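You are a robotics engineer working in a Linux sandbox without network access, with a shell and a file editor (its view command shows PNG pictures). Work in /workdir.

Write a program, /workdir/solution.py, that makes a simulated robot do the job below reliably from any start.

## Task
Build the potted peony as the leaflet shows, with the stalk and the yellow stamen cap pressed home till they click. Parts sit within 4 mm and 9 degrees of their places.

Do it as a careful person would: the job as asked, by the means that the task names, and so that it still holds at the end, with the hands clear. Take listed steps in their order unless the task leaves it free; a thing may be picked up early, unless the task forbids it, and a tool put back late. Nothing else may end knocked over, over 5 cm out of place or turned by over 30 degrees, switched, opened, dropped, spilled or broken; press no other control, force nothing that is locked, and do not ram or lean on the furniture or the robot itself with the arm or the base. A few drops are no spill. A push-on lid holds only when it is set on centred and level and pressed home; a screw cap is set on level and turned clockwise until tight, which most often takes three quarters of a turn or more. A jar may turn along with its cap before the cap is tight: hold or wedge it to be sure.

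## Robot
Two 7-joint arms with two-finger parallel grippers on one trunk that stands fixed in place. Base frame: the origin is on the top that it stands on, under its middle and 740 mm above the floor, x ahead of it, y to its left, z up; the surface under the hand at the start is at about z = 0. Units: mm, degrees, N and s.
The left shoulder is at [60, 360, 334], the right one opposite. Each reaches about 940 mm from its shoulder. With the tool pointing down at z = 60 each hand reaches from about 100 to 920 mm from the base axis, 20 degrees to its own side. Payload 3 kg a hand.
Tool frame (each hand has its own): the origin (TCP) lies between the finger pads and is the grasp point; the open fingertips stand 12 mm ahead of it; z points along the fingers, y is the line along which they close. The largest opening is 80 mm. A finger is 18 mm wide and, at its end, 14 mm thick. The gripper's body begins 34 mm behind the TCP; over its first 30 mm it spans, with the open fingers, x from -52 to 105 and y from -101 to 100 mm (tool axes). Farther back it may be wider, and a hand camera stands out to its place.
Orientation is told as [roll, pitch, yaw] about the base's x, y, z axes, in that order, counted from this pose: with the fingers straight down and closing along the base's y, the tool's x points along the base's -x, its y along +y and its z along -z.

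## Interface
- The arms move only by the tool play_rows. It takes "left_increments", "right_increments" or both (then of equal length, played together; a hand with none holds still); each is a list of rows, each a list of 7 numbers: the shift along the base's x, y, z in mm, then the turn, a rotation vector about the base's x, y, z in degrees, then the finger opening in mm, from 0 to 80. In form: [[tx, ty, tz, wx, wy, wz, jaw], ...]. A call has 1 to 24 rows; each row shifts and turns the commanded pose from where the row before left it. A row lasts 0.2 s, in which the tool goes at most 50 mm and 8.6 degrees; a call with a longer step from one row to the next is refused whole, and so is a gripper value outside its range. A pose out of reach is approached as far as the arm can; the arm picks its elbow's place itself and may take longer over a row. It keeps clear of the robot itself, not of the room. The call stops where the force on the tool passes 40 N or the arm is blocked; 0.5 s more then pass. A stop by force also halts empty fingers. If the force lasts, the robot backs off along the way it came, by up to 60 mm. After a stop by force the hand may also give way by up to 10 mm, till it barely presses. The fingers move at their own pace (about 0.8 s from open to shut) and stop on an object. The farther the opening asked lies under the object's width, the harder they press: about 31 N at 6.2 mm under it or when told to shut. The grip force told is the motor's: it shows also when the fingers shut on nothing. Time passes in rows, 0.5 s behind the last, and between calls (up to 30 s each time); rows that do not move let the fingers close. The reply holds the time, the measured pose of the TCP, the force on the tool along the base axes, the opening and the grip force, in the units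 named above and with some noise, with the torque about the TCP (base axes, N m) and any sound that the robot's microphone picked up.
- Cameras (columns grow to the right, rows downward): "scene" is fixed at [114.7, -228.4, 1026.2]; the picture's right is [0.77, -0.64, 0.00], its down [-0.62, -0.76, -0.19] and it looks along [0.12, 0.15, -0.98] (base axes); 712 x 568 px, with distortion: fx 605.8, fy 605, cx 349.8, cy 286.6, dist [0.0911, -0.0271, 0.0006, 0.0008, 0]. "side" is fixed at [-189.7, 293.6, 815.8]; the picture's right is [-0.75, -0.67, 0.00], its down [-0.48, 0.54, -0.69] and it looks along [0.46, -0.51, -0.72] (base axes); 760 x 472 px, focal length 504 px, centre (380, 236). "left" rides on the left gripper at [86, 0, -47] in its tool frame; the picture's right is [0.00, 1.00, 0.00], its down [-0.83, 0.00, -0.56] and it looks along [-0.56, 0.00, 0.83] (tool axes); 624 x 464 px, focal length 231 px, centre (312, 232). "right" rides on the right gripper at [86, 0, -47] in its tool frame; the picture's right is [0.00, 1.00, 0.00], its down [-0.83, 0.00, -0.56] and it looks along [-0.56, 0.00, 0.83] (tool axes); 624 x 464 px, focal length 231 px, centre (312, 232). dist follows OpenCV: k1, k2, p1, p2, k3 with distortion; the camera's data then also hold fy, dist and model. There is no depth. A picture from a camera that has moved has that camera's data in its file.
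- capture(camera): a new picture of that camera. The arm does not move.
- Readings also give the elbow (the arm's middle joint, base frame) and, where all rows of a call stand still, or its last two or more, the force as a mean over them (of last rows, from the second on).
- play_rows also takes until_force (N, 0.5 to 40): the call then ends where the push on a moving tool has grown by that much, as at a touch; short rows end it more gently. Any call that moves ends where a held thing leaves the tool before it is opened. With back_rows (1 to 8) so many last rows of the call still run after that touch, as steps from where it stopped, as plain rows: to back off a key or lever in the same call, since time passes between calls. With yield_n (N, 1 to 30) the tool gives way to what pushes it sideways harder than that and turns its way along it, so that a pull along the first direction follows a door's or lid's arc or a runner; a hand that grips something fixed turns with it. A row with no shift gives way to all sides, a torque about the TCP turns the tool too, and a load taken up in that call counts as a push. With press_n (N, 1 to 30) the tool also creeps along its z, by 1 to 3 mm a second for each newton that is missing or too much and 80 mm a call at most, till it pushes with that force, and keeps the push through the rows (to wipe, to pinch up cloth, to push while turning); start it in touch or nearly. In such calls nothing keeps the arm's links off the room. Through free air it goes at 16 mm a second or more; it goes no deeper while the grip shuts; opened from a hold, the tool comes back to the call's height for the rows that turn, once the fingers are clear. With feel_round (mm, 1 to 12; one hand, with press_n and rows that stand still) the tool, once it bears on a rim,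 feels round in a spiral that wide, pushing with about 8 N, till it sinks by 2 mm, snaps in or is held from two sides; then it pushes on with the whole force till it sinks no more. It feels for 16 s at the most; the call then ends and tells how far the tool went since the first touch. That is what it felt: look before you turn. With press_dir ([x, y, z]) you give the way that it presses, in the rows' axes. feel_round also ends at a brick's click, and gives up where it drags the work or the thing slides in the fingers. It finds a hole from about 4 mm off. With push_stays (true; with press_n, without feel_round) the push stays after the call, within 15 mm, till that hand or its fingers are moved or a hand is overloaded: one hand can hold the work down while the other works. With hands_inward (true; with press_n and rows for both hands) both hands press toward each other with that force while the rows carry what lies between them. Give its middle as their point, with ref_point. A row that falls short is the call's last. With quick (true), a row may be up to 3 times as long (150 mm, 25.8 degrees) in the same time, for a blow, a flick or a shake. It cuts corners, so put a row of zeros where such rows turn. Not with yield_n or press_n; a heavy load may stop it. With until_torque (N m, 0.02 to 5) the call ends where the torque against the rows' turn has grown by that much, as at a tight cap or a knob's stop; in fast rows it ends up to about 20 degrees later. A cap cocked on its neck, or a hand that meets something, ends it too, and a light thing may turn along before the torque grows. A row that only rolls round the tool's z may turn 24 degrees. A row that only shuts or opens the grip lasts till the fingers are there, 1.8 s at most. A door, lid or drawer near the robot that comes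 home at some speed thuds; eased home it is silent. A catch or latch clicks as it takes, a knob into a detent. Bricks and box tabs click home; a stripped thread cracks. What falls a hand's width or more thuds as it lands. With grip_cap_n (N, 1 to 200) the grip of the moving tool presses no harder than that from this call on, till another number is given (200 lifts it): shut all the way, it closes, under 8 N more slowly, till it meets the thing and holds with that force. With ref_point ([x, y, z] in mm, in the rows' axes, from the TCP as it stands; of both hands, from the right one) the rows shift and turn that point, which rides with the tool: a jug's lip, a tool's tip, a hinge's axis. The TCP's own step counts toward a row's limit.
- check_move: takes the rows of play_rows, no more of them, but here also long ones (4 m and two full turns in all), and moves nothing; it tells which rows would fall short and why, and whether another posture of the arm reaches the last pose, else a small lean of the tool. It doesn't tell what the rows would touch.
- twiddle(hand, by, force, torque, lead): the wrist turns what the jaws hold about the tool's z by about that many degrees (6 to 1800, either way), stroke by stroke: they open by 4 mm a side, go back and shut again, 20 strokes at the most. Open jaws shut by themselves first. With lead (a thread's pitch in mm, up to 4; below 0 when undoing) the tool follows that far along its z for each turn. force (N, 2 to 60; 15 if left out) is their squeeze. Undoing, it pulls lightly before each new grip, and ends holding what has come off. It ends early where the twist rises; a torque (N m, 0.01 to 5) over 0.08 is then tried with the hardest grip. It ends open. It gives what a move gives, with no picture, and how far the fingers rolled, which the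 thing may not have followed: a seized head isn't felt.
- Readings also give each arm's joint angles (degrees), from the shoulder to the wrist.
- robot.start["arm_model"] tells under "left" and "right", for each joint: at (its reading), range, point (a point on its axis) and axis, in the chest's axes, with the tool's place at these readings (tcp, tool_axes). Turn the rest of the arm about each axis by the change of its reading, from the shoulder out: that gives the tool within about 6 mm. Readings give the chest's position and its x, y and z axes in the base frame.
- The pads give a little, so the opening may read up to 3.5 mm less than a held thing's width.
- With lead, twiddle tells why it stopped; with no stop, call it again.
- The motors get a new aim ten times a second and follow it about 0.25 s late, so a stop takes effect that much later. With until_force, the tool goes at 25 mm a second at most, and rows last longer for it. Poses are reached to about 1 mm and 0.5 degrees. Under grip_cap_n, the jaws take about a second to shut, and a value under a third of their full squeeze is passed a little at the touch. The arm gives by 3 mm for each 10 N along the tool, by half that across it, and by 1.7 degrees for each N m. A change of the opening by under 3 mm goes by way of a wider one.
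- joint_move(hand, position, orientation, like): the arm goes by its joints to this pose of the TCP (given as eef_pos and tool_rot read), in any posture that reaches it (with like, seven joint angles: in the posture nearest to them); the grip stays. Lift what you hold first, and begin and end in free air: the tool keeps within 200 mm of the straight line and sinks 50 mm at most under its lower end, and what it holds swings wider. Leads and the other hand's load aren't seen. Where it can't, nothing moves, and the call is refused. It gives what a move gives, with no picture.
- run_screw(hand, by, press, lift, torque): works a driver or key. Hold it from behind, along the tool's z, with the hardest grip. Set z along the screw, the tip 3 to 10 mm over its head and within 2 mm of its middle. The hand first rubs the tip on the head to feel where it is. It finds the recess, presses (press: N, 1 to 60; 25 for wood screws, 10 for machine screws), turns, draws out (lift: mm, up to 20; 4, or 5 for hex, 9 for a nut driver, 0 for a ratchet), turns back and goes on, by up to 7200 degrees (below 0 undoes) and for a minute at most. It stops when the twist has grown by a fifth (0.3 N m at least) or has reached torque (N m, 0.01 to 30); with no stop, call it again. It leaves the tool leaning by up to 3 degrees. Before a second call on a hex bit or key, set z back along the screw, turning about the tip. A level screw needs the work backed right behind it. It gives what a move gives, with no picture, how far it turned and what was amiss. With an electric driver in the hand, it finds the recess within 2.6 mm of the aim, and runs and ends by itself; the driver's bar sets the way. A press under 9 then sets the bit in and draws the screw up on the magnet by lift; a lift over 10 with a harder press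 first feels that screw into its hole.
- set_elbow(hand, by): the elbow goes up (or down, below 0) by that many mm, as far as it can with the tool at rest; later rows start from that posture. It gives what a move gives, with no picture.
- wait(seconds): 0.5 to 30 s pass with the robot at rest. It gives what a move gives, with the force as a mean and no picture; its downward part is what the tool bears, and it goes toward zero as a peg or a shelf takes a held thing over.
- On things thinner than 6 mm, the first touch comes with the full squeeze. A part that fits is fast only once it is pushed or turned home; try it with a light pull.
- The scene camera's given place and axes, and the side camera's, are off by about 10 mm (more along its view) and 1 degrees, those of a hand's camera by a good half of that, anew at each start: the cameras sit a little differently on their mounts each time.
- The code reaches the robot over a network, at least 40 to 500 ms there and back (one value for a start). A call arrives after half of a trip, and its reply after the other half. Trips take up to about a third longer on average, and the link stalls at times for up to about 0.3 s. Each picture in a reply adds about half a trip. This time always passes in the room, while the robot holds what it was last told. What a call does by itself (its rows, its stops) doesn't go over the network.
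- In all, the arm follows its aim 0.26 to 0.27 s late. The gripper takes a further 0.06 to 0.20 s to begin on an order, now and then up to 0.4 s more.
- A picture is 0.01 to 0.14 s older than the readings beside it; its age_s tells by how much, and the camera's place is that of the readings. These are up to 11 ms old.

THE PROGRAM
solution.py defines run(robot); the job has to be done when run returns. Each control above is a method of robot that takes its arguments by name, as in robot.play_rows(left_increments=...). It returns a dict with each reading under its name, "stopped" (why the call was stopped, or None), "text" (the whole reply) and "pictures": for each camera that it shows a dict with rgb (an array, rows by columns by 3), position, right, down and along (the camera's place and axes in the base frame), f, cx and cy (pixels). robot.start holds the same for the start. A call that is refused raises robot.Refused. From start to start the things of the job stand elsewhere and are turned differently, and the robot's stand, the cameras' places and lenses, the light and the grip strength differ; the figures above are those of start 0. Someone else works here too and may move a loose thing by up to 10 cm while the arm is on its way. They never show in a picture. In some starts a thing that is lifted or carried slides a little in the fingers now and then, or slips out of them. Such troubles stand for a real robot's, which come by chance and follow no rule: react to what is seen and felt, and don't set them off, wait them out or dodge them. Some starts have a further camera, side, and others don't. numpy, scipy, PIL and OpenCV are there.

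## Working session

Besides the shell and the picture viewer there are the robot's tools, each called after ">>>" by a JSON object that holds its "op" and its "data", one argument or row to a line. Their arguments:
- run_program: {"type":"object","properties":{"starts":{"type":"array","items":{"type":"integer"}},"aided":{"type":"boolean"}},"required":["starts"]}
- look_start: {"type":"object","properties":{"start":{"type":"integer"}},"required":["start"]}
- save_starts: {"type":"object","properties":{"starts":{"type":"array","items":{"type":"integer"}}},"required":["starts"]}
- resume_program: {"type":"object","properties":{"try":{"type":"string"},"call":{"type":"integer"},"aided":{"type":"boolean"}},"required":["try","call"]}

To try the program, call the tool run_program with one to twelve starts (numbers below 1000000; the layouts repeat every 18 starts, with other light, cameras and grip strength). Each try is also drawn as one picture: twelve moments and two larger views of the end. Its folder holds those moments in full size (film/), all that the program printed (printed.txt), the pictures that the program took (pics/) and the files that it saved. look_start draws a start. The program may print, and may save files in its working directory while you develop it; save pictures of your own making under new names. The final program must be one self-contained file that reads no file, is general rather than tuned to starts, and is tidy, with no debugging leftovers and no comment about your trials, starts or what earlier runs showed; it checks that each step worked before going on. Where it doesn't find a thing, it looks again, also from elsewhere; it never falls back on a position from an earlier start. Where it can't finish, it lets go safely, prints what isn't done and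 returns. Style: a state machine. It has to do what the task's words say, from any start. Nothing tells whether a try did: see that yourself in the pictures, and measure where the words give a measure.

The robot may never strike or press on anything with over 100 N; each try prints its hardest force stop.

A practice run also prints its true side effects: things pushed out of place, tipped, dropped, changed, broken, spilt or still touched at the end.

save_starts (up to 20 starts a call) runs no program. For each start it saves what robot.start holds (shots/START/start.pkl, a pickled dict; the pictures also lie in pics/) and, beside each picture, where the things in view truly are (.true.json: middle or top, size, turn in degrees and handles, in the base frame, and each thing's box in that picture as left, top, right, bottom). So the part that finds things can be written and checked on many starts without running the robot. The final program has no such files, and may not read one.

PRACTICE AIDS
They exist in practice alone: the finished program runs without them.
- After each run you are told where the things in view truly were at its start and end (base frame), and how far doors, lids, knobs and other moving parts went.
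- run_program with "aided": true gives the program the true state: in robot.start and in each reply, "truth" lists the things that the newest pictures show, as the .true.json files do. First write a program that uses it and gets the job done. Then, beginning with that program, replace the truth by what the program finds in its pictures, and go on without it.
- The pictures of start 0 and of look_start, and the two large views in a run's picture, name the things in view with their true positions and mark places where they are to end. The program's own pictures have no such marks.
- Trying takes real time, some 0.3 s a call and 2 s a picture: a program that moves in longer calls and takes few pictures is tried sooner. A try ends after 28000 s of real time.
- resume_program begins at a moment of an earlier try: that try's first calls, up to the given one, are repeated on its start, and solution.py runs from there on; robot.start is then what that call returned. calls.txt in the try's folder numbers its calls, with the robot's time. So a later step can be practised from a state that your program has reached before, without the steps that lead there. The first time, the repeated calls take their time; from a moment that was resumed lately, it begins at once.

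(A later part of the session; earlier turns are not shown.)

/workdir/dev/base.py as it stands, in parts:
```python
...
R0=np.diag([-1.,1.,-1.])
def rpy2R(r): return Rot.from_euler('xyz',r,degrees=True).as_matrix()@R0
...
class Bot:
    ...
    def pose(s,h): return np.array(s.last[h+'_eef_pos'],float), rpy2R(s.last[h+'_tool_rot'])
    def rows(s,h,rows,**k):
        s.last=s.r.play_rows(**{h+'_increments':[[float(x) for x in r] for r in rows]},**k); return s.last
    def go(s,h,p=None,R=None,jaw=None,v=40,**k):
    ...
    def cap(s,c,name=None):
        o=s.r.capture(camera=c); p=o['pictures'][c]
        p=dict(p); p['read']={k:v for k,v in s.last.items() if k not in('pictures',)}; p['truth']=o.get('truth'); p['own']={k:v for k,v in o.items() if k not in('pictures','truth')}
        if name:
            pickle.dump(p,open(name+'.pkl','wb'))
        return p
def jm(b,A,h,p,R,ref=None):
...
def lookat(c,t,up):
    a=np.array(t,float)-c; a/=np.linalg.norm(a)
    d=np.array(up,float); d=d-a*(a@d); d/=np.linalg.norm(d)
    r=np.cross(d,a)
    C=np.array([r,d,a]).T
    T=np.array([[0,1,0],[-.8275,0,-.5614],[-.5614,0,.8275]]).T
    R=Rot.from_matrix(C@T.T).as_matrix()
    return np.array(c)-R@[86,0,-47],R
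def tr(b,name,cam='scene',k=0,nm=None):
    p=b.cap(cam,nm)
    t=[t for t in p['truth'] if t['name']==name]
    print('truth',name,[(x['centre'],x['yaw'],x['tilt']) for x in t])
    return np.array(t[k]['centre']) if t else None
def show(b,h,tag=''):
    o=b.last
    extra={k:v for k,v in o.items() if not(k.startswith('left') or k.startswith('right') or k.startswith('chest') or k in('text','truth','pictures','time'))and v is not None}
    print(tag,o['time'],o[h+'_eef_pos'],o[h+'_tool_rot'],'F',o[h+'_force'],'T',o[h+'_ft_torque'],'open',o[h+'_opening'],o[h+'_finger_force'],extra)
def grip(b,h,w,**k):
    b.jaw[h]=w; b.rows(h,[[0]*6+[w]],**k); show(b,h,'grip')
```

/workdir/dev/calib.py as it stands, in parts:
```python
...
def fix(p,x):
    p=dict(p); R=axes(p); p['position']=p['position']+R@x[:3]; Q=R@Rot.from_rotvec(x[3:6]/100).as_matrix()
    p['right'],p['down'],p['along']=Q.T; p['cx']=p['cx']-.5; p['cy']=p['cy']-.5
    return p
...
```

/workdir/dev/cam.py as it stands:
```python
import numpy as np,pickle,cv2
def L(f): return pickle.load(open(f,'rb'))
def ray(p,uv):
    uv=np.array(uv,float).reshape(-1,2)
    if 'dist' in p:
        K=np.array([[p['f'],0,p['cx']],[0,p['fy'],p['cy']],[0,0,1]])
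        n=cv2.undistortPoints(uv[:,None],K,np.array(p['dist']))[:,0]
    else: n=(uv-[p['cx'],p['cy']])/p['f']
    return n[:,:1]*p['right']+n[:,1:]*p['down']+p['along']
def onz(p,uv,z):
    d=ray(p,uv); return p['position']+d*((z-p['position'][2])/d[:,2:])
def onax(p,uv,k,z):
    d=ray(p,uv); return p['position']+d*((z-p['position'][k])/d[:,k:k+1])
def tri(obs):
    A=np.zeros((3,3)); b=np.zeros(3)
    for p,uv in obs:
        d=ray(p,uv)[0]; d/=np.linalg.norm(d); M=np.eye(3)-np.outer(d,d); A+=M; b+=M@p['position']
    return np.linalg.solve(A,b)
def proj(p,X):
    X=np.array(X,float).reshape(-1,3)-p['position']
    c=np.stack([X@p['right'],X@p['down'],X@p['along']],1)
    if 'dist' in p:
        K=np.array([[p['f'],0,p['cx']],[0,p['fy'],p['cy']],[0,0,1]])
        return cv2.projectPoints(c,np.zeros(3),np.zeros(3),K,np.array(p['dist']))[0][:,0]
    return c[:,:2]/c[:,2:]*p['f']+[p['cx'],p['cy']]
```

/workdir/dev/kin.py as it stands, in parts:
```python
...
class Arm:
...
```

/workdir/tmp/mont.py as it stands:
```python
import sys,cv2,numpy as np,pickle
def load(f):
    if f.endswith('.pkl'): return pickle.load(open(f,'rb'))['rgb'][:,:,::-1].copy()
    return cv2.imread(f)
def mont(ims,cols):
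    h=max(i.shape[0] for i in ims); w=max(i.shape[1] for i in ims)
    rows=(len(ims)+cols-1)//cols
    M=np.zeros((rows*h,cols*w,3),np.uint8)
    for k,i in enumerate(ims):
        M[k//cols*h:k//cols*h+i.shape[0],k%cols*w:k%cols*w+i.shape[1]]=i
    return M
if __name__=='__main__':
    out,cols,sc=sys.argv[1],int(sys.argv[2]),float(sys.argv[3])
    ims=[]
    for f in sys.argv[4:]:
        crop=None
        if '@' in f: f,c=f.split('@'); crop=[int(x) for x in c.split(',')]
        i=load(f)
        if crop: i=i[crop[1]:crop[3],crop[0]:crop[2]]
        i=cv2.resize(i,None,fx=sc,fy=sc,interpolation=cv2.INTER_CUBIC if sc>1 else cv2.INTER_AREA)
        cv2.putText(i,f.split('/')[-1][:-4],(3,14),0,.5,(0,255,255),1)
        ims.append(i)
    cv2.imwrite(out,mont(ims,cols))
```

View /workdir/tmp/a.png

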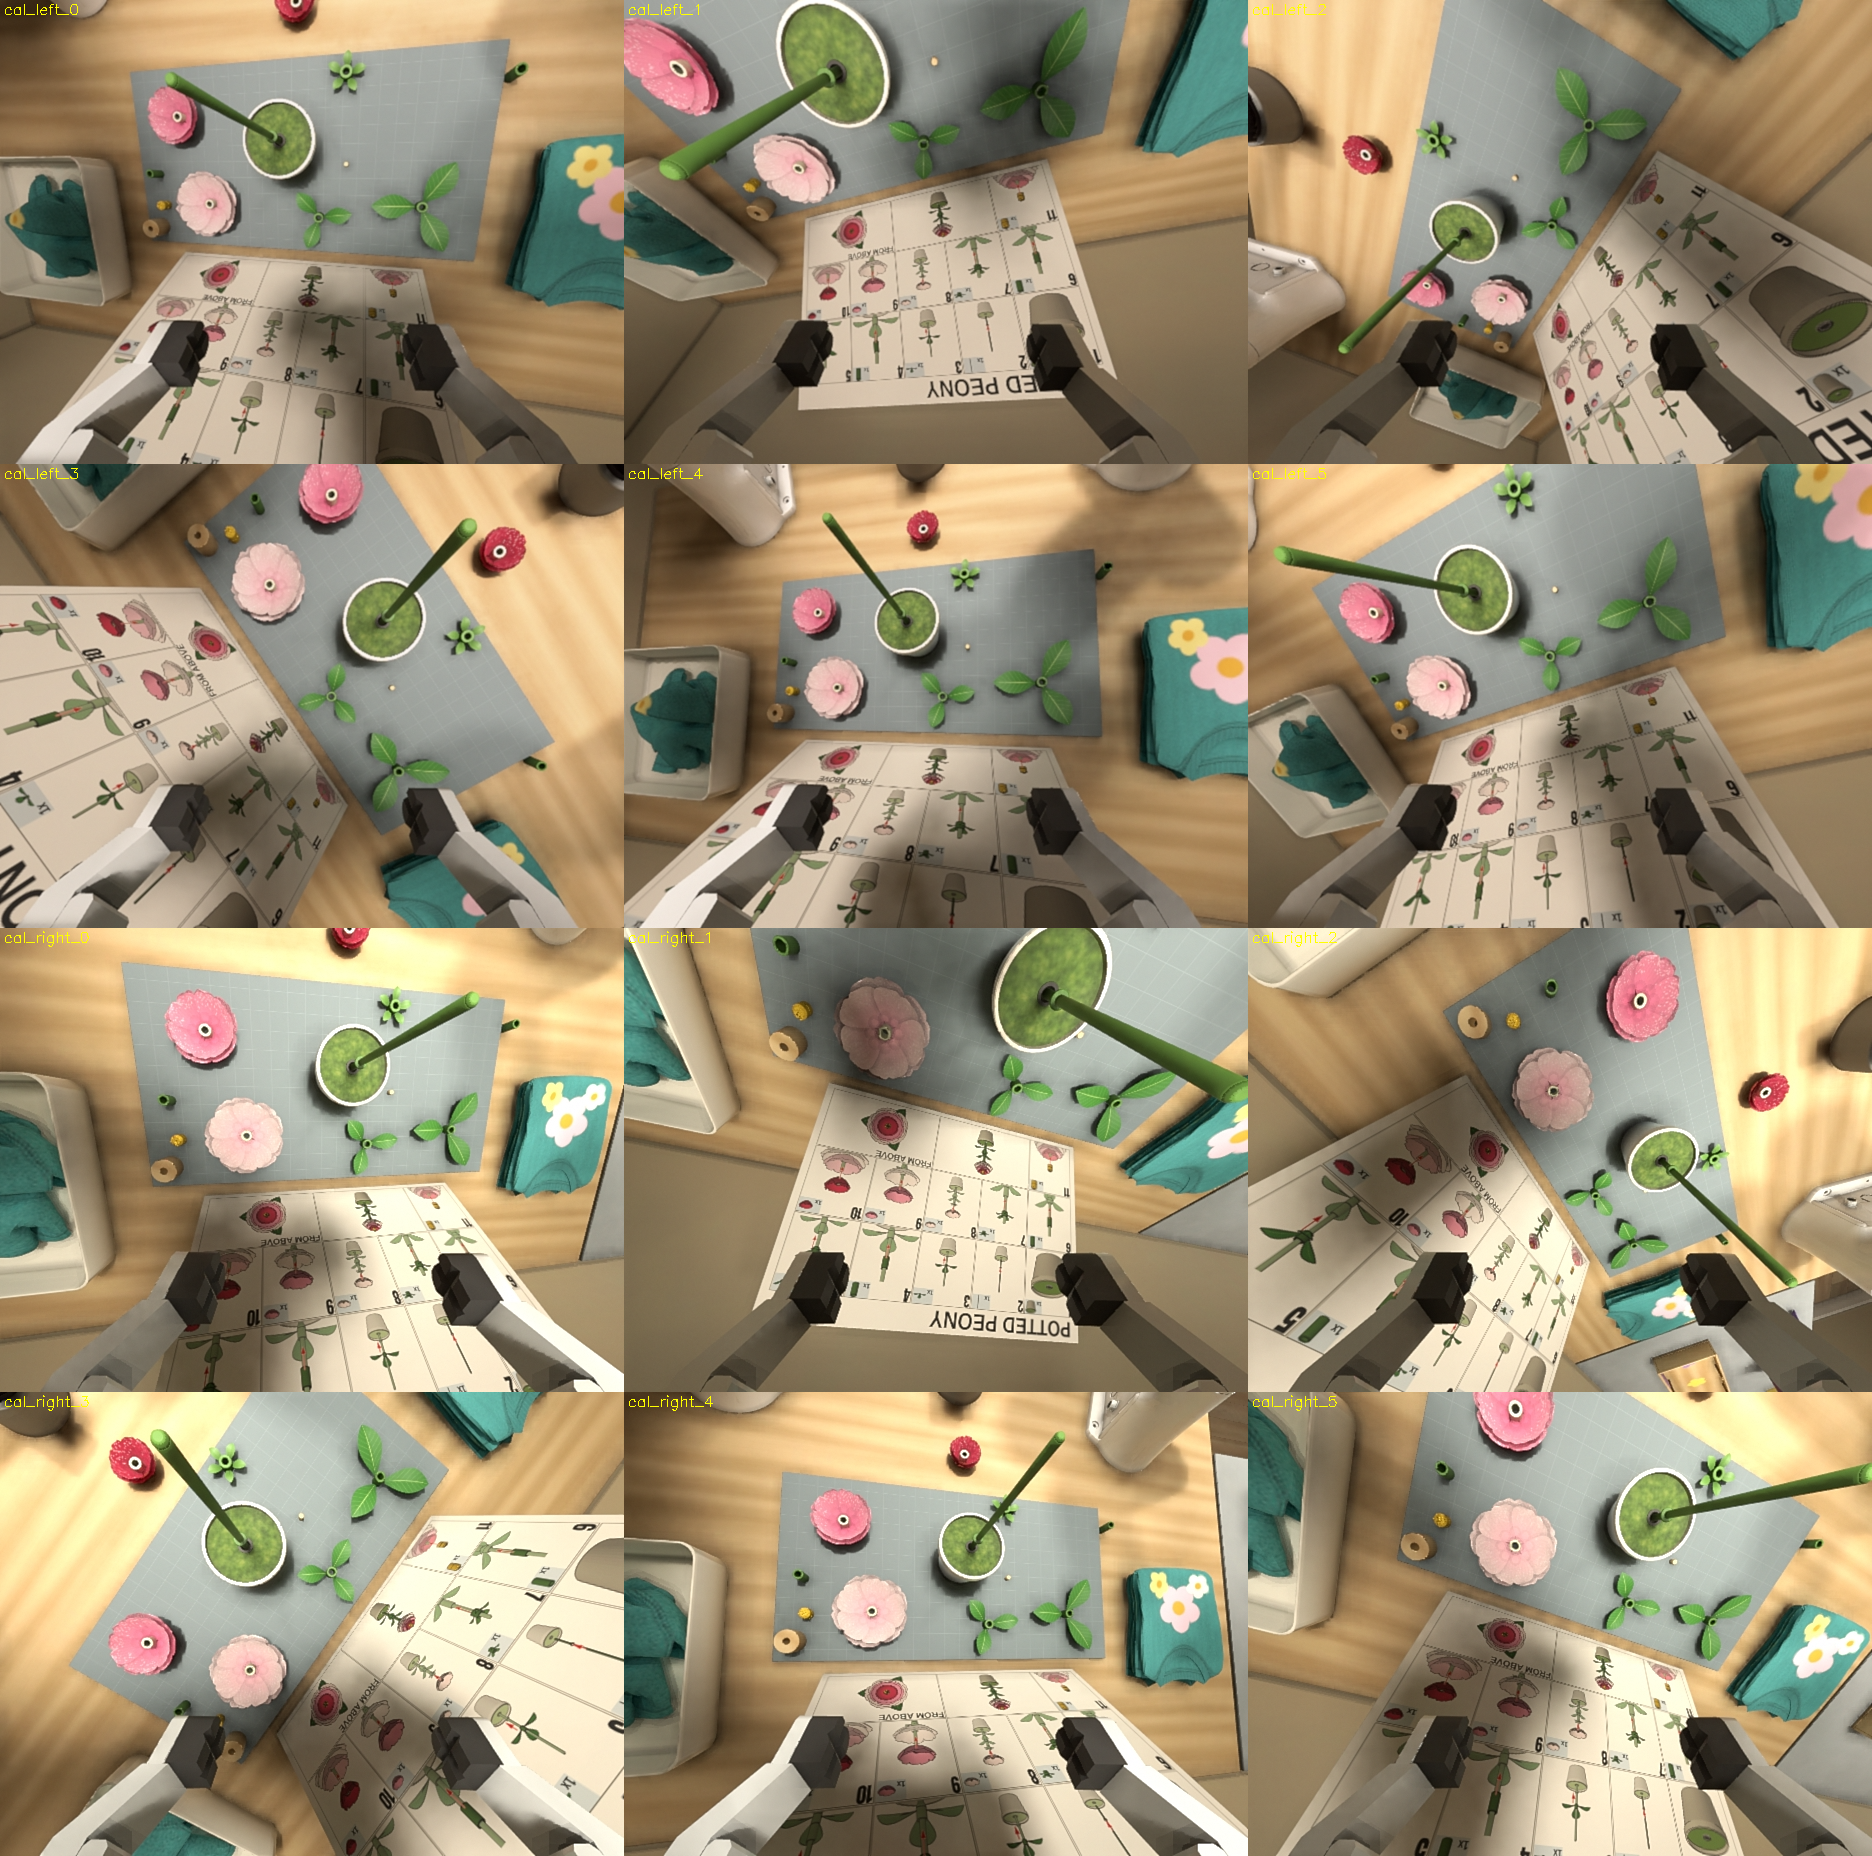

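```bash
cd /workdir; cat > dev/ortho.py <<'E'
from calib import *
import sys; sys.path.insert(0,'tmp')
from mont import mont
X17={'left':np.array([2.48,-2.22,4.11,-.03,-.29,-1.33]),'right':np.array([-5.66,-.16,10.46,.25,-.69,-.3])}
def ortho(p,c,half=40,ppm=5,U=(0,-1,0),V=(-1,0,0),grid=10):
    n=int(2*half*ppm); g=(np.arange(n)-(n-1)/2)/ppm
    X=np.array(c,float)+g[None,:,None]*np.array(U,float)+g[:,None,None]*np.array(V,float)
    uv=proj(p,X.reshape(-1,3)).reshape(n,n,2).astype(np.float32)
    im=cv2.remap(p['rgb'][:,:,::-1],uv[...,0],uv[...,1],cv2.INTER_CUBIC)
    if grid:
        for a in np.arange(-(half//grid)*grid,half+1,grid):
            for b in np.arange(-(half//grid)*grid,half+1,grid):
                x,y=int(round((a+half)*ppm)),int(round((b+half)*ppm))
                cv2.circle(im,(x,y),2 if a or b else 3,(255,255,0) if a or b else (0,0,255),-1)
    return im
E
cat > tmp/o.py <<'E'
import sys; sys.path.insert(0,'dev')
from ortho import *
R='runs/006_start17/'
ims=[]
for h,n,c in(('left','ll',[431,197,28]),('left','sl',[451,47,27]),('left','ca',[248,78,22]),('right','lr',[435,-140,33]),('right','mr',[298,-185,33]),('right','cp',[440,-233,28])):
    for i in range(3): ims.append(ortho(fix(L(R+f'v_{n}_{i}.pkl'),X17[h]),c,30,5))
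cv2.imwrite('tmp/a.png',mont(ims,6))
E
python3 tmp/o.py
```

```text
(no output)
```

View /workdir/tmp/a.png

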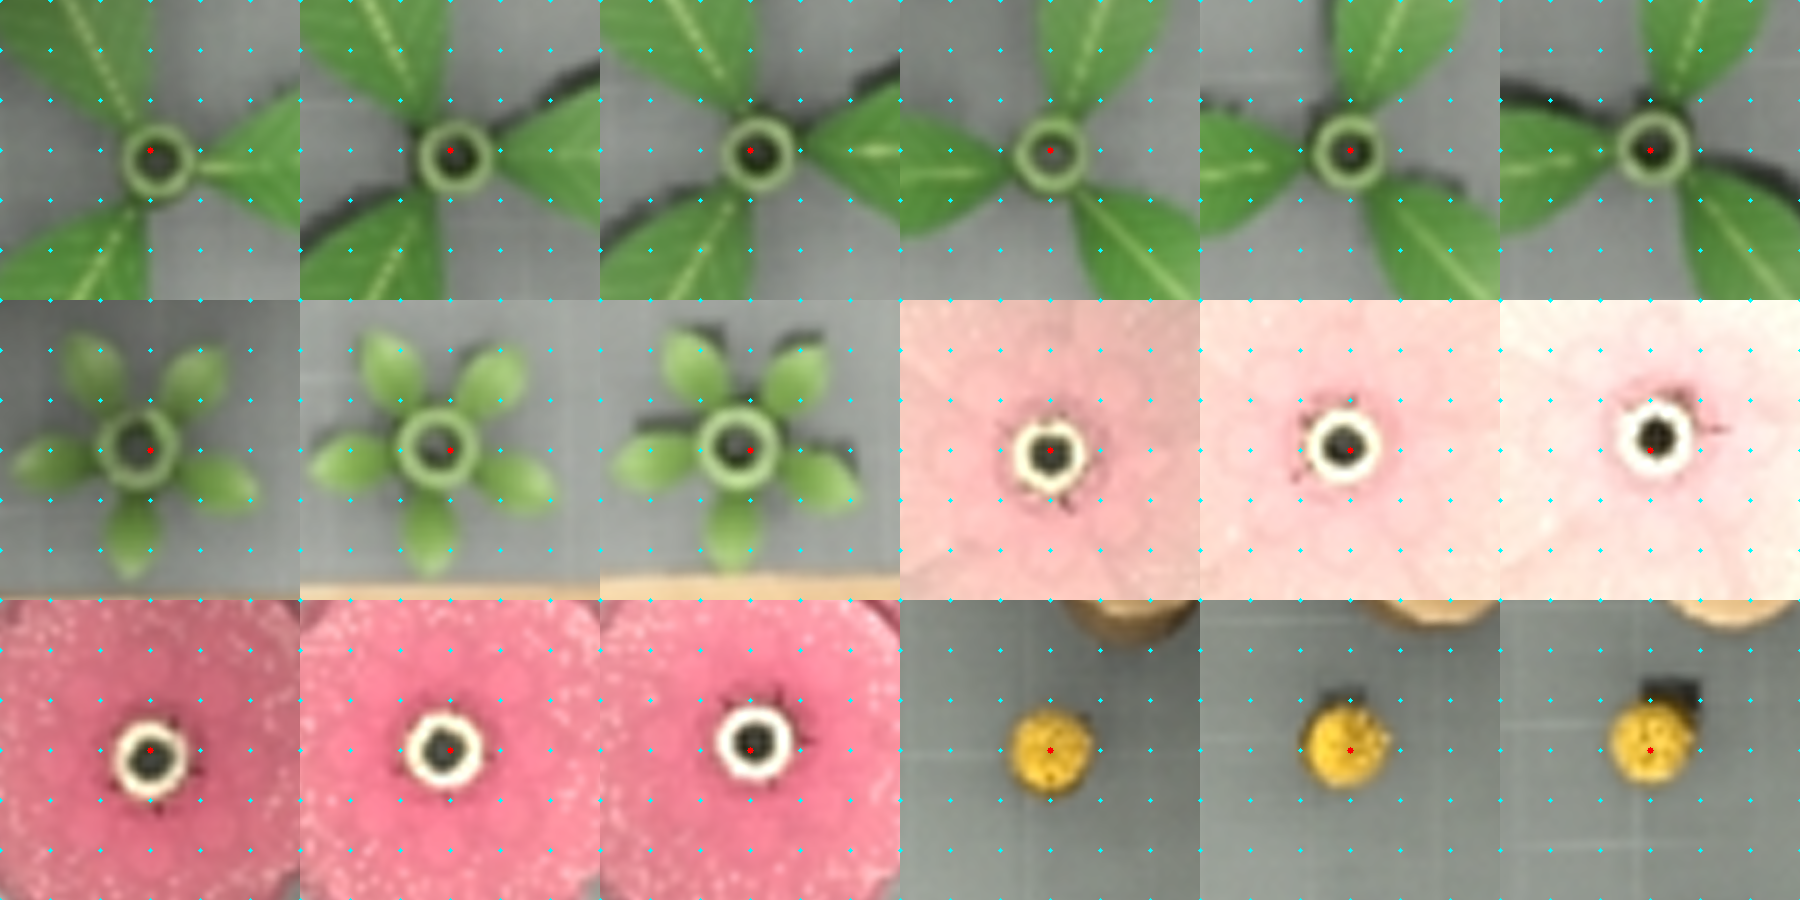

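```bash
cd /workdir; sed -i "s/        print('jm',h,np.round(q0).*/        if b.last['stopped']: print('jm stop',b.last['stopped'])/" dev/base.py; cat > dev/x6.py <<'E'
def fine(b,h,p,R=None):
    for i in range(3):
        if np.linalg.norm(b.pose(h)[0]-p)<0.35: break
        b.go(h,p,R)
def TR(z,x):
    z=np.array(z,float); x=np.array(x,float); return np.array([x,np.cross(z,x),z]).T
BIAS={'left':np.array([.85,.3,-.5]),'right':np.array([-.25,.7,.2])}
park={'left':[400,400,380],'right':[400,-350,380]}
def do(b,A,h,name,p,yaw,top,op,depth,rel,tag,tyaw=0):
    tip=np.array([345.3,0,254])
    o='left' if h=='right' else 'right'; sg=1 if h=='left' else -1
    R=rpy2R([0,0,yaw]); p=np.array(p)+BIAS[h]
    b.jaw[h]=op
    jm(b,A,h,[p[0],p[1],330],R)
    b.go(h,[p[0],p[1],top+60]); b.rows(h,[[0]*6+[op]]); b.cap(h,tag+'_0')
    fine(b,h,[p[0],p[1],top+16])
    b.rows(h,[[0,0,-1,0,0,0,op]]*depth,until_force=2); show(b,h,tag+' down')
    if b.last['stopped']: b.rows(h,[[0,0,2,0,0,0,op]]); show(b,h,'back')
    zg=b.pose(h)[0][2]
    b.cap(h,tag+'_2')
    grip(b,h,0); b.cap(h,tag+'_3')
    b.go(h,[p[0],p[1],330],v=25); show(b,h,'lifted')
    jm(b,A,h,[420,sg*160,350],rpy2R([0,0,0])); b.cap(h,tag+'_4')
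    jm(b,A,h,[430,sg*60,380],TR([0,-sg,0],[0,0,-1]))
    jm(b,A,o,*lookat([430,sg*40,500],[430,sg*40,0],[0,-sg,0]))
    c=tr(b,name,o,nm=tag+'_5a',k=0); show(b,h,'held')
    jm(b,A,o,*lookat([430,-sg*50,480],[430,sg*40,380],[0,-sg,0])); b.cap(o,tag+'_5b')
    jm(b,A,o,*lookat([345,-sg*260,260],[345,0,230],[0,0,1]))
    jm(b,A,h,[345,sg*60,350],rpy2R([0,0,tyaw]))
    t=tr(b,'flower stalk',o)+BIAS[h]
    z0=tip[2]+zg-(p[2])+6
    b.go(h,[t[0],t[1],z0+10]); fine(b,h,[t[0],t[1],z0]); b.cap(h,tag+'_6')
    b.rows(h,[[0,0,-2,0,0,0,0]]*rel,until_force=4); show(b,h,tag+' thread')
    b.cap(o,tag+'_8')
    grip(b,h,op); b.rows(h,[[0]*6+[op]]*2); show(b,h,'rel')
    b.go(h,[t[0],t[1],330]); tr(b,name,o,nm=tag+'_9')
    b.go(o,b.pose(o)[0]+[0,-sg*60,80])
    jm(b,A,o,park[o],rpy2R([0,0,0])); jm(b,A,h,park[h],rpy2R([0,0,0]))
def run(robot):
    b=Bot(robot); d=pickle.load(open('/workdir/shots/17/start.pkl','rb')) if 'arm_model' not in robot.start else robot.start
    A={h:Arm(h,d) for h in('left','right')}
    do(b,A,'left','large leaf spray',[429.7,195.6,8],90,24,24,20,20,'ll')
    do(b,A,'right','stem sleeve',[386,-241,8],90,33,24,20,20,'s1')
    do(b,A,'left','calyx',[248.5,80.3,8],-40,22,24,20,20,'ca')
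E
cat dev/base.py dev/kin.py dev/x6.py > solution.py
```

```text
(no output)
```

>>> {"op": "resume_program", "data": {
  "try": "006_start17",
  "call": 145,
  "aided": true
}}

```text
start 17: the program ran to its end; ended at 302 s after 109 calls; force stops 0; side effects: none; picture: runs/007_start17/film.png
truly, at the start (base frame, mm): weighted pot middle [345.0, 0.0, 41.0], turned -90.0 degrees; large leaf spray middle [431.0, 180.0, 18.0], turned -90.0 degrees; stem sleeve middle [261.0, 289.0, 13.0], turned 170.0 degrees; small leaf spray middle [462.0, 43.0, 18.0], turned -19.0 degrees; stem sleeve middle [386.0, -241.0, 21.0], turned 6.0 degrees; calyx middle [248.0, 78.0, 15.0], turned -113.0 degrees; large petal ring middle [435.0, -140.0, 24.0], turned -90.0 degrees; medium petal ring middle [298.0, -185.0, 24.0], turned -170.0 degrees; small petal ring middle [155.0, 8.0, 14.0], turned -29.0 degrees; flower stalk middle [482.0, -251.0, 113.0], turned -90.0 degrees; stamen cap middle [440.0, -233.0, 18.0], turned -87.0 degrees; leaflet middle [625.0, 0.0, 133.0], turned -90.0 degrees; teal t-shirt middle [493.0, -472.0, 26.0]; shirt basket middle [495.0, -480.0, 30.0], turned -90.0 degrees; folded teal t-shirt middle [450.0, 415.0, 31.0], turned -89.0 degrees; peony board middle [365.0, 0.0, 18.0], turned -90.0 degrees
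truly, at the end (base frame, mm): weighted pot middle [345.0, 0.0, 41.0], turned -90.0 degrees; large leaf spray middle [430.0, 180.0, 18.0], turned -90.0 degrees; stem sleeve middle [261.0, 289.0, 13.0], turned 170.0 degrees; small leaf spray middle [462.0, 43.0, 18.0], turned -19.0 degrees; stem sleeve middle [345.0, 1.0, 113.0], turned -177.0 degrees; calyx middle [248.0, 78.0, 15.0], turned -113.0 degrees; large petal ring middle [435.0, -140.0, 24.0], turned -90.0 degrees; medium petal ring middle [298.0, -185.0, 24.0], turned -170.0 degrees; small petal ring middle [155.0, 8.0, 14.0], turned -29.0 degrees; flower stalk middle [345.0, 0.0, 149.0], turned -90.0 degrees; stamen cap middle [440.0, -233.0, 18.0], turned -87.0 degrees; folded teal t-shirt middle [450.0, 415.0, 31.0], turned -89.0 degrees; folded teal t-shirt middle [460.0, 419.0, 10.0], turned -91.0 degrees; teal t-shirt middle [493.0, -472.0, 26.0]; shirt basket middle [495.0, -480.0, 30.0], turned -90.0 degrees
02] open 13.5 22.1 {}
lifted 210.3 [386.1, -240.4, 331.5] [0.2, -0.1, 90.0] F [-0.6, -0.5, -0.9] T [0.04, 0.04, 0.02] open 13.5 22.1 {}
truth stem sleeve [([261.0, 289.0, 13.0], 170.0, 0), ([430.0, -53.0, 379.0], 0.0, 90)]
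held 221.6 [430.0, -60.1, 380.1] [143.5, -89.9, -53.3] F [0.0, -0.4, 0.6] T [0.02, -0.02, 0.0] open 13.5 21.8 {}
truth flower stalk [([345.0, 0.0, 149.0], -90.0, 0)]
s1 thread 242.0 [344.9, 0.4, 240.7] [0.1, 0.0, 0.0] F [1.5, -0.8, 0.0] T [-0.01, -0.01, -0.02] open 13.5 22.1 {}
grip 243.0 [344.8, 0.4, 240.7] [0.1, 0.0, 0.0] F [0.0, 0.0, -0.1] T [0.0, 0.03, 0.03] open 24.4 0.0 {'heard': 'thud'}
rel 244.0 [344.9, 0.4, 240.7] [0.1, 0.0, 0.0] F [0.1, -0.4, 0.0] T [-0.04, 0.0, 0.01] open 24.4 0.1 {}
truth stem sleeve [([261.0, 289.0, 13.0], 170.0, 0), ([345.0, 1.0, 113.0], -177.0, 0)]
ca down 261.1 [249.8, 80.0, 32.9] [0.1, 0.0, -40.0] F [0.3, -0.8, 1.8] T [-0.02, -0.04, 0.0] open 24.2 0.0 {'stopped': "stopped in row 7 (left hand): the force on the tool changed by as much as was asked; the commanded pose now lies on the row's line, as far along as the tool got", 'stopped in row 7 (left hand)': "the force on the tool changed by as much as was asked; the commanded pose now lies on the row's line, as far along as the tool got"}
back 261.9 [248.8, 80.7, 34.7] [0.1, 0.1, -40.0] F [0.1, 0.4, -0.2] T [-0.04, -0.02, 0.01] open 24.2 0.1 {}
grip 263.0 [249.3, 80.7, 34.9] [0.1, 0.1, -40.0] F [-0.1, 0.3, -0.5] T [0.01, -0.01, 0.0] open 0.0 17.0 {}
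lifted 266.0 [250.5, 80.5, 330.4] [0.1, 0.0, -40.0] F [0.2, 0.9, 0.2] T [0.01, 0.01, -0.04] open 0.0 17.3 {}
truth calyx [([248.0, 78.0, 15.0], -113.0, 0)]
held 274.9 [430.5, 60.1, 379.9] [-86.1, -89.9, -3.9] F [0.5, 1.0, 0.8] T [0.03, 0.01, 0.0] open 0.0 17.4 {}
truth flower stalk [([345.0, 0.0, 149.0], -90.0, 0)]
ca thread 292.6 [346.2, 0.9, 266.4] [0.1, -0.2, 0.0] F [-0.6, 0.5, 0.0] T [-0.01, 0.03, 0.0] open 0.0 17.0 {'stopped': "stopped in row 13 (left hand): the force on the tool changed by as much as was asked; the commanded pose now lies on the row's line, as far along as the tool got", 'stopped in row 13 (left hand)': "the force on the tool changed by as much as was asked; the commanded pose now lies on the row's line, as far along as the tool got"}
grip 293.8 [346.2, 0.9, 266.4] [0.1, -0.2, 0.0] F [0.2, -0.3, 0.1] T [-0.01, 0.0, -0.03] open 24.0 0.0 {}
rel 294.8 [346.2, 0.9, 266.4] [0.1, -0.2, 0.0] F [0.1, 0.6, -0.1] T [-0.03, 0.02, 0.01] open 24.0 0.0 {}
truth calyx [([248.0, 78.0, 15.0], -113.0, 0)]
```

```bash
cd /workdir; R=runs/007_start17; cut -c1-150 $R/printed.txt | head -16; python3 tmp/mont.py tmp/a.png 3 1 $R/{ll_2,ll_3,ll_4,s1_3,s1_5a,s1_6,s1_9,ca_2,ca_3}.pkl
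```

```text
ll down 152.7 [430.7, 195.6, 34.3] [0.0, -0.2, 89.9] F [0.2, -0.5, 1.1] T [0.03, -0.01, -0.03] open 24.2 0.1 {'stopped': "stopped in row 8 (left hand)
back 153.5 [430.8, 195.3, 36.2] [0.0, -0.1, 89.9] F [0.3, 0.7, 0.0] T [0.01, 0.01, 0.01] open 24.2 0.1 {}
grip 154.7 [430.8, 195.3, 36.1] [0.0, -0.1, 89.9] F [-0.3, 0.5, 0.4] T [0.02, -0.01, 0.02] open 14.0 22.4 {}
STOP stopped in row 7 (left hand): the held thing left the tool; the commanded pose is now the measured one
lifted 156.7 [430.6, 195.3, 160.8] [-0.1, 0.0, 89.9] F [0.1, 0.6, -0.3] T [-0.01, 0.04, 0.01] open 0.0 16.8 {'stopped': 'stopped in row 7 (left hand):
solution.py:130: UserWarning: Gimbal lock detected. Setting third angle to zero since it is not possible to uniquely determine all angles.
  jm(b,A,h,[430,sg*60,380],TR([0,-sg,0],[0,0,-1]))
truth large leaf spray [([430.0, 180.0, 18.0], -90.0, 0)]
held 166.9 [430.1, 60.3, 380.2] [39.9, -89.9, -129.6] F [0.7, -0.3, 0.3] T [-0.01, 0.0, 0.02] open 0.0 17.0 {}
truth flower stalk [([345.0, 0.0, 149.0], -90.0, 0)]
ll thread 183.8 [346.5, 0.8, 266.6] [-0.2, 0.2, -0.2] F [0.0, 0.2, 0.7] T [0.0, -0.01, -0.02] open 0.0 16.8 {'stopped': "stopped in row 13 (left hand)
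grip 185.1 [346.5, 0.8, 266.5] [-0.2, 0.2, -0.2] F [0.1, 0.0, 0.8] T [0.0, -0.01, -0.01] open 24.2 0.1 {}
rel 186.0 [346.5, 0.8, 266.6] [-0.2, 0.2, -0.2] F [0.1, -0.3, 0.1] T [-0.02, 0.0, 0.02] open 24.2 0.0 {}
truth large leaf spray [([430.0, 180.0, 18.0], -90.0, 0)]
s1 down 205.9 [385.6, -239.8, 28.6] [0.1, -0.1, 90.0] F [0.4, 0.3, -0.8] T [0.01, 0.0, -0.03] open 24.3 0.0 {}
grip 207.0 [385.6, -239.8, 28.5] [0.1, -0.1, 90.0] F [0.4, -0.4, -1.0] T [0.01, -0.01, 0.02] open 13.5 22.1 {}
```

View /workdir/tmp/a.png

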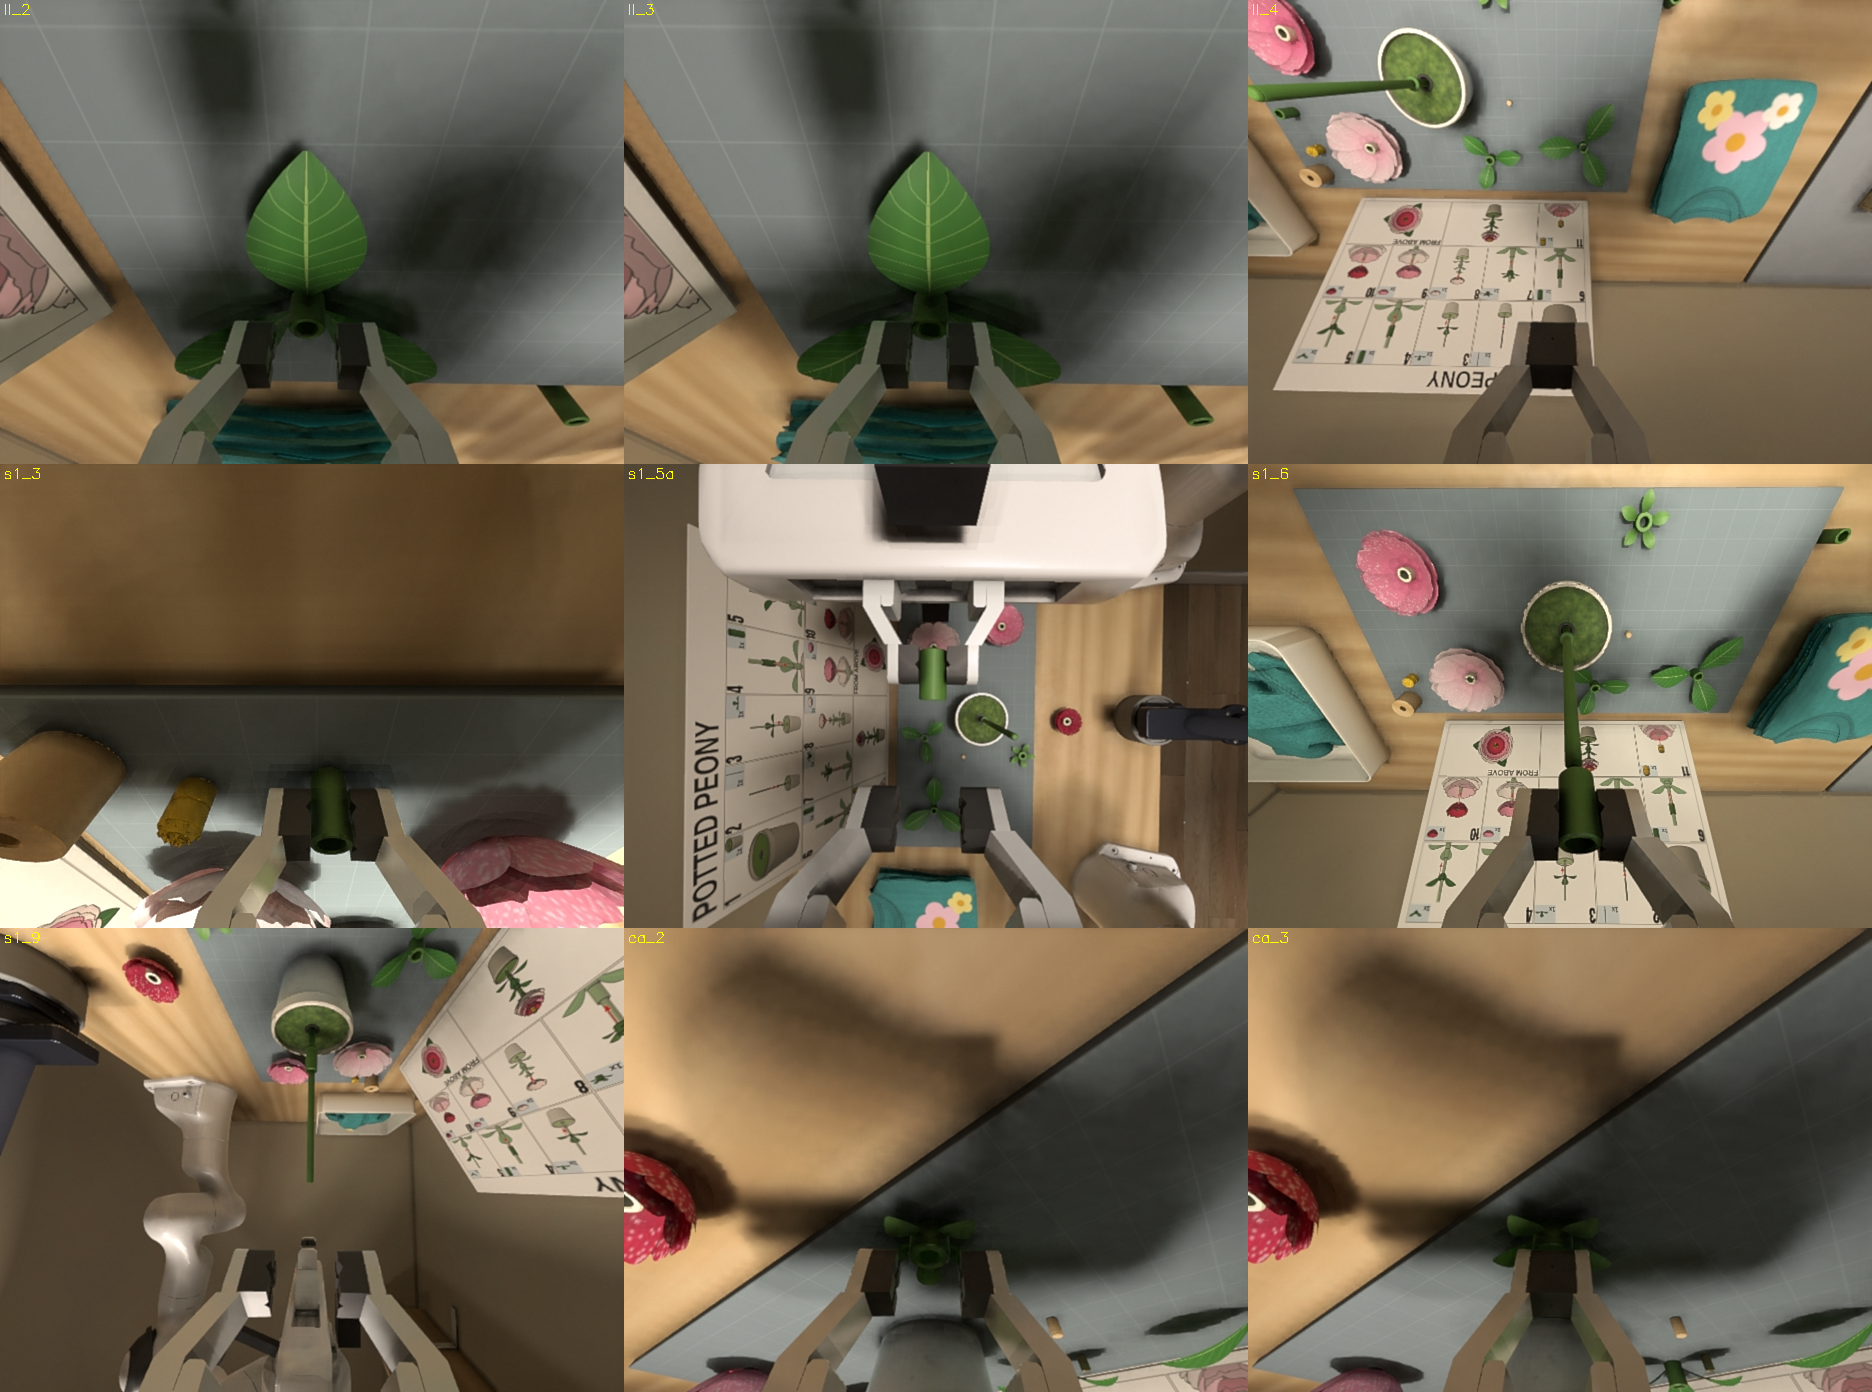

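```bash
cd /workdir; sed -i "s/extra={k:v for k,v in o.items() if not(k.startswith('left')/extra={k:str(v)[:70] for k,v in o.items() if not(k.startswith('stopped in') or k.startswith('left')/" dev/base.py; python3 - <<'E'
s=open('dev/x6.py').read()
i=s.index('def do(')
open('dev/x7.py','w').write(s[:i]+'''
def probe(b,h,p,yaw,op,dx,z0,pitch=0,n=14,tag=''):
    Rz=Rot.from_euler('z',yaw,degrees=True).as_matrix()
    R=Rz@Rot.from_euler('y',pitch,degrees=True).as_matrix()@R0
    c=np.array(p,float)+BIAS[h]+(Rz@R0)[:,0]*dx
    def at(z): return np.array([c[0],c[1],z+BIAS[h][2]])-R[:,2]*12
    b.go(h,at(z0+4),R,jaw=op); b.go(h,at(z0),R)
    b.rows(h,[[0,0,-1,0,0,0,op]]*n,until_force=2)
    q,Q=b.pose(h); t=q+Q[:,2]*12-BIAS[h]
    print(tag,'yaw',yaw,'op',op,'dx',dx,'pitch',pitch,'tip above foot %.1f'%(t[2]-p[2]),'off',np.round(t[:2]-p[:2],1),'F',b.last[h+'_force'],'stop' if b.last['stopped'] else '')
    b.go(h,at(z0+4),R)
def run(robot):
    b=Bot(robot); d=pickle.load(open('/workdir/shots/17/start.pkl','rb')) if 'arm_model' not in robot.start else robot.start
    A={h:Arm(h,d) for h in('left','right')}
    h='left'
    jm(b,A,h,[340,190,330],rpy2R([0,0,90])); b.go(h,[340,190,60])
    probe(b,h,[340,190,8],90,17,0,14,tag='mat')
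    probe(b,h,[340,190,8],90,17,0,18,30,tag='mat')
    b.go(h,[430,195,70])
    p=[429.7,195.6,8]
    for yaw,op,dx,pt in ((90,17,0,0),(90,20,0,0),(90,17,4,0),(90,17,7,0),(90,17,-4,0),(105,17,0,0),(120,17,0,0),(90,17,0,20),(90,17,0,-20),(90,17,5,-20),(90,17,-5,20)):
        probe(b,h,p,yaw,op,dx,28,pt,tag='ll')
    b.go(h,[430,195,70],rpy2R([0,0,90]),jaw=80); b.cap(h,'ll_a')
    b.go(h,[430,175,45],rpy2R([0,-15,90])); b.cap(h,'ll_b')
    b.go(h,[430,195,330],rpy2R([0,0,90]))
    p=[248.5,80.3,8]
    jm(b,A,h,[248,80,330],rpy2R([0,0,-41])); b.go(h,[248,80,60])
    for yaw,op,dx,pt in ((-41,19,0,0),(-41,22,0,0),(-41,19,4,0),(-41,19,-4,0),(-59,19,0,0),(-41,19,0,20),(-41,19,-5,20)):
        probe(b,h,p,yaw,op,dx,26,pt,tag='ca')
    b.go(h,[248,80,60],rpy2R([0,0,-41]),jaw=80); b.cap(h,'ca_a')
    b.go(h,[248,80,25]); b.cap(h,'ca_b')
    b.go(h,[248,80,330])
    jm(b,A,h,park[h],rpy2R([0,0,0]))
    h='right'
    for tag,p,yaw in(('lr',[435.5,-140,8],-55),('mr',[298,-185,8],-60),('sr',[155,8,0],90)):
        jm(b,A,h,[p[0],p[1],330],rpy2R([0,0,yaw])); b.go(h,[p[0],p[1],70]); b.cap(h,tag+'_a')
        for dy,op,dx,pt in ((0,17,0,0),(0,22,0,0),(22,17,0,0)):
            probe(b,h,p,yaw+dy,op,dx,p[2]+26,pt,n=20,tag=tag)
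        b.cap(h,tag+'_b')
        b.go(h,[p[0],p[1],330])
''')
E
cat dev/base.py dev/kin.py dev/x7.py > solution.py
```

```text
(no output)
```

>>> {"op": "resume_program", "data": {
  "try": "006_start17",
  "call": 145,
  "aided": true
}}

```text
start 17: the program ran to its end; ended at 326 s after 147 calls; force stops 0; side effects: none; picture: runs/008_start17/film.png
truly, at the start (base frame, mm): weighted pot middle [345.0, 0.0, 41.0], turned -90.0 degrees; large leaf spray middle [431.0, 180.0, 18.0], turned -90.0 degrees; stem sleeve middle [261.0, 289.0, 13.0], turned 170.0 degrees; small leaf spray middle [462.0, 43.0, 18.0], turned -19.0 degrees; stem sleeve middle [386.0, -241.0, 21.0], turned 6.0 degrees; calyx middle [248.0, 78.0, 15.0], turned -113.0 degrees; large petal ring middle [435.0, -140.0, 24.0], turned -90.0 degrees; medium petal ring middle [298.0, -185.0, 24.0], turned -170.0 degrees; small petal ring middle [155.0, 8.0, 14.0], turned -29.0 degrees; flower stalk middle [482.0, -251.0, 113.0], turned -90.0 degrees; stamen cap middle [440.0, -233.0, 18.0], turned -87.0 degrees; leaflet middle [625.0, 0.0, 133.0], turned -90.0 degrees; teal t-shirt middle [493.0, -472.0, 26.0]; shirt basket middle [495.0, -480.0, 30.0], turned -90.0 degrees; folded teal t-shirt middle [450.0, 415.0, 31.0], turned -89.0 degrees; peony board middle [365.0, 0.0, 18.0], turned -90.0 degrees
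truly, at the end (base frame, mm): weighted pot middle [345.0, -1.0, 41.0], turned -89.0 degrees; large leaf spray middle [431.0, 180.0, 18.0], turned -90.0 degrees; stem sleeve middle [261.0, 289.0, 13.0], turned 170.0 degrees; small leaf spray middle [462.0, 43.0, 18.0], turned -19.0 degrees; stem sleeve middle [386.0, -241.0, 21.0], turned 6.0 degrees; calyx middle [249.0, 79.0, 15.0], turned -113.0 degrees; large petal ring middle [435.0, -140.0, 24.0], turned -90.0 degrees; medium petal ring middle [298.0, -185.0, 24.0], turned -170.0 degrees; small petal ring middle [154.0, 8.0, 14.0], turned -28.0 degrees; flower stalk middle [345.0, -1.0, 149.0], turned -89.0 degrees; stamen cap middle [440.0, -233.0, 18.0], turned -87.0 degrees; folded teal t-shirt middle [450.0, 415.0, 31.0], turned -89.0 degrees; folded teal t-shirt middle [460.0, 419.0, 10.0], turned -91.0 degrees; peony board middle [365.0, 0.0, 18.0], turned -90.0 degrees
t yaw 90 op 17 dx 0 pitch 30 tip above foot 5.5 off [-0.5  0. ] F [-0.2, 0.4, 0.0] stop
ll yaw 90 op 17 dx 0 pitch 0 tip above foot 13.4 off [-0.4  0.8] F [0.1, -0.4, 0.9] stop
ll yaw 90 op 20 dx 0 pitch 0 tip above foot 14.1 off [0.6 0.6] F [0.4, -0.2, 0.4] stop
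ll yaw 90 op 17 dx 4 pitch 0 tip above foot 12.9 off [ 0.2 -2.9] F [0.3, 0.1, -0.3] stop
ll yaw 90 op 17 dx 7 pitch 0 tip above foot 12.0 off [-0.3 -6.7] F [0.1, -0.4, 0.5] stop
ll yaw 90 op 17 dx -4 pitch 0 tip above foot 14.3 off [0.4 5.3] F [0.6, 0.7, 0.4] stop
ll yaw 105 op 17 dx 0 pitch 0 tip above foot 13.2 off [-0.2  0.5] F [0.6, 0.6, -0.2] stop
ll yaw 120 op 17 dx 0 pitch 0 tip above foot 10.3 off [ 0.1 -0.4] F [0.5, 0.3, 0.6] stop
ll yaw 90 op 17 dx 0 pitch 20 tip above foot 16.3 off [0.6 0.3] F [0.3, 0.8, 0.8] stop
ll yaw 90 op 17 dx 0 pitch -20 tip above foot 11.1 off [ 0.6 -0.5] F [-0.4, -0.8, 0.3] stop
ll yaw 90 op 17 dx 5 pitch -20 tip above foot 9.5 off [-0.2 -5.4] F [-0.5, -0.6, 0.0] stop
ll yaw 90 op 17 dx -5 pitch 20 tip above foot 17.3 off [0.6 4.9] F [0.0, 0.1, 0.5] stop
ca yaw -41 op 19 dx 0 pitch 0 tip above foot 13.5 off [-0.4 -0.6] F [-0.1, -0.3, 1.1] stop
ca yaw -41 op 22 dx 0 pitch 0 tip above foot 13.4 off [0.1 0.2] F [0.2, 0.0, 1.3] stop
ca yaw -41 op 19 dx 4 pitch 0 tip above foot 14.6 off [-2.1  2.6] F [-0.3, -0.2, -0.4] stop
ca yaw -41 op 19 dx -4 pitch 0 tip above foot 14.6 off [ 3.5 -3.4] F [-0.7, 0.5, 0.0] stop
ca yaw -59 op 19 dx 0 pitch 0 tip above foot 14.9 off [-0.9  0.2] F [-0.3, 0.8, -0.2] stop
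ca yaw -41 op 19 dx 0 pitch 20 tip above foot 16.3 off [ 1.1 -0.7] F [0.1, 0.2, 1.7] stop
ca yaw -41 op 19 dx -5 pitch 20 tip above foot 15.3 off [ 3.8 -4. ] F [-0.1, -1.1, 0.4] stop
lr yaw -55 op 17 dx 0 pitch 0 tip above foot 16.0 off [-0.4  0. ] F [0.2, 0.2, 0.1] stop
lr yaw -55 op 22 dx 0 pitch 0 tip above foot 17.7 off [0.7 0.1] F [-0.7, -0.8, 0.8] stop
lr yaw -33 op 17 dx 0 pitch 0 tip above foot 15.7 off [-0.1  0.4] F [0.7, -0.4, 0.6] stop
mr yaw -60 op 17 dx 0 pitch 0 tip above foot 22.0 off [-0.7  0.2] F [0.1, -0.4, -0.1] stop
mr yaw -60 op 22 dx 0 pitch 0 tip above foot 24.7 off [-0.3 -0. ] F [0.1, 0.6, 0.0] stop
mr yaw -38 op 17 dx 0 pitch 0 tip above foot 21.3 off [-0.1  0.1] F [0.2, 1.0, 0.4] stop
sr yaw 90 op 17 dx 0 pitch 0 tip above foot 26.8 off [1.3 0. ] F [1.1, -0.1, 0.2] stop
sr yaw 90 op 22 dx 0 pitch 0 tip above foot 26.7 off [0.3 0.5] F [0.4, -0.4, 0.7] stop
sr yaw 112 op 17 dx 0 pitch 0 tip above foot 26.7 off [0.5 0.4] F [0.1, -0.4, 0.6] stop
```

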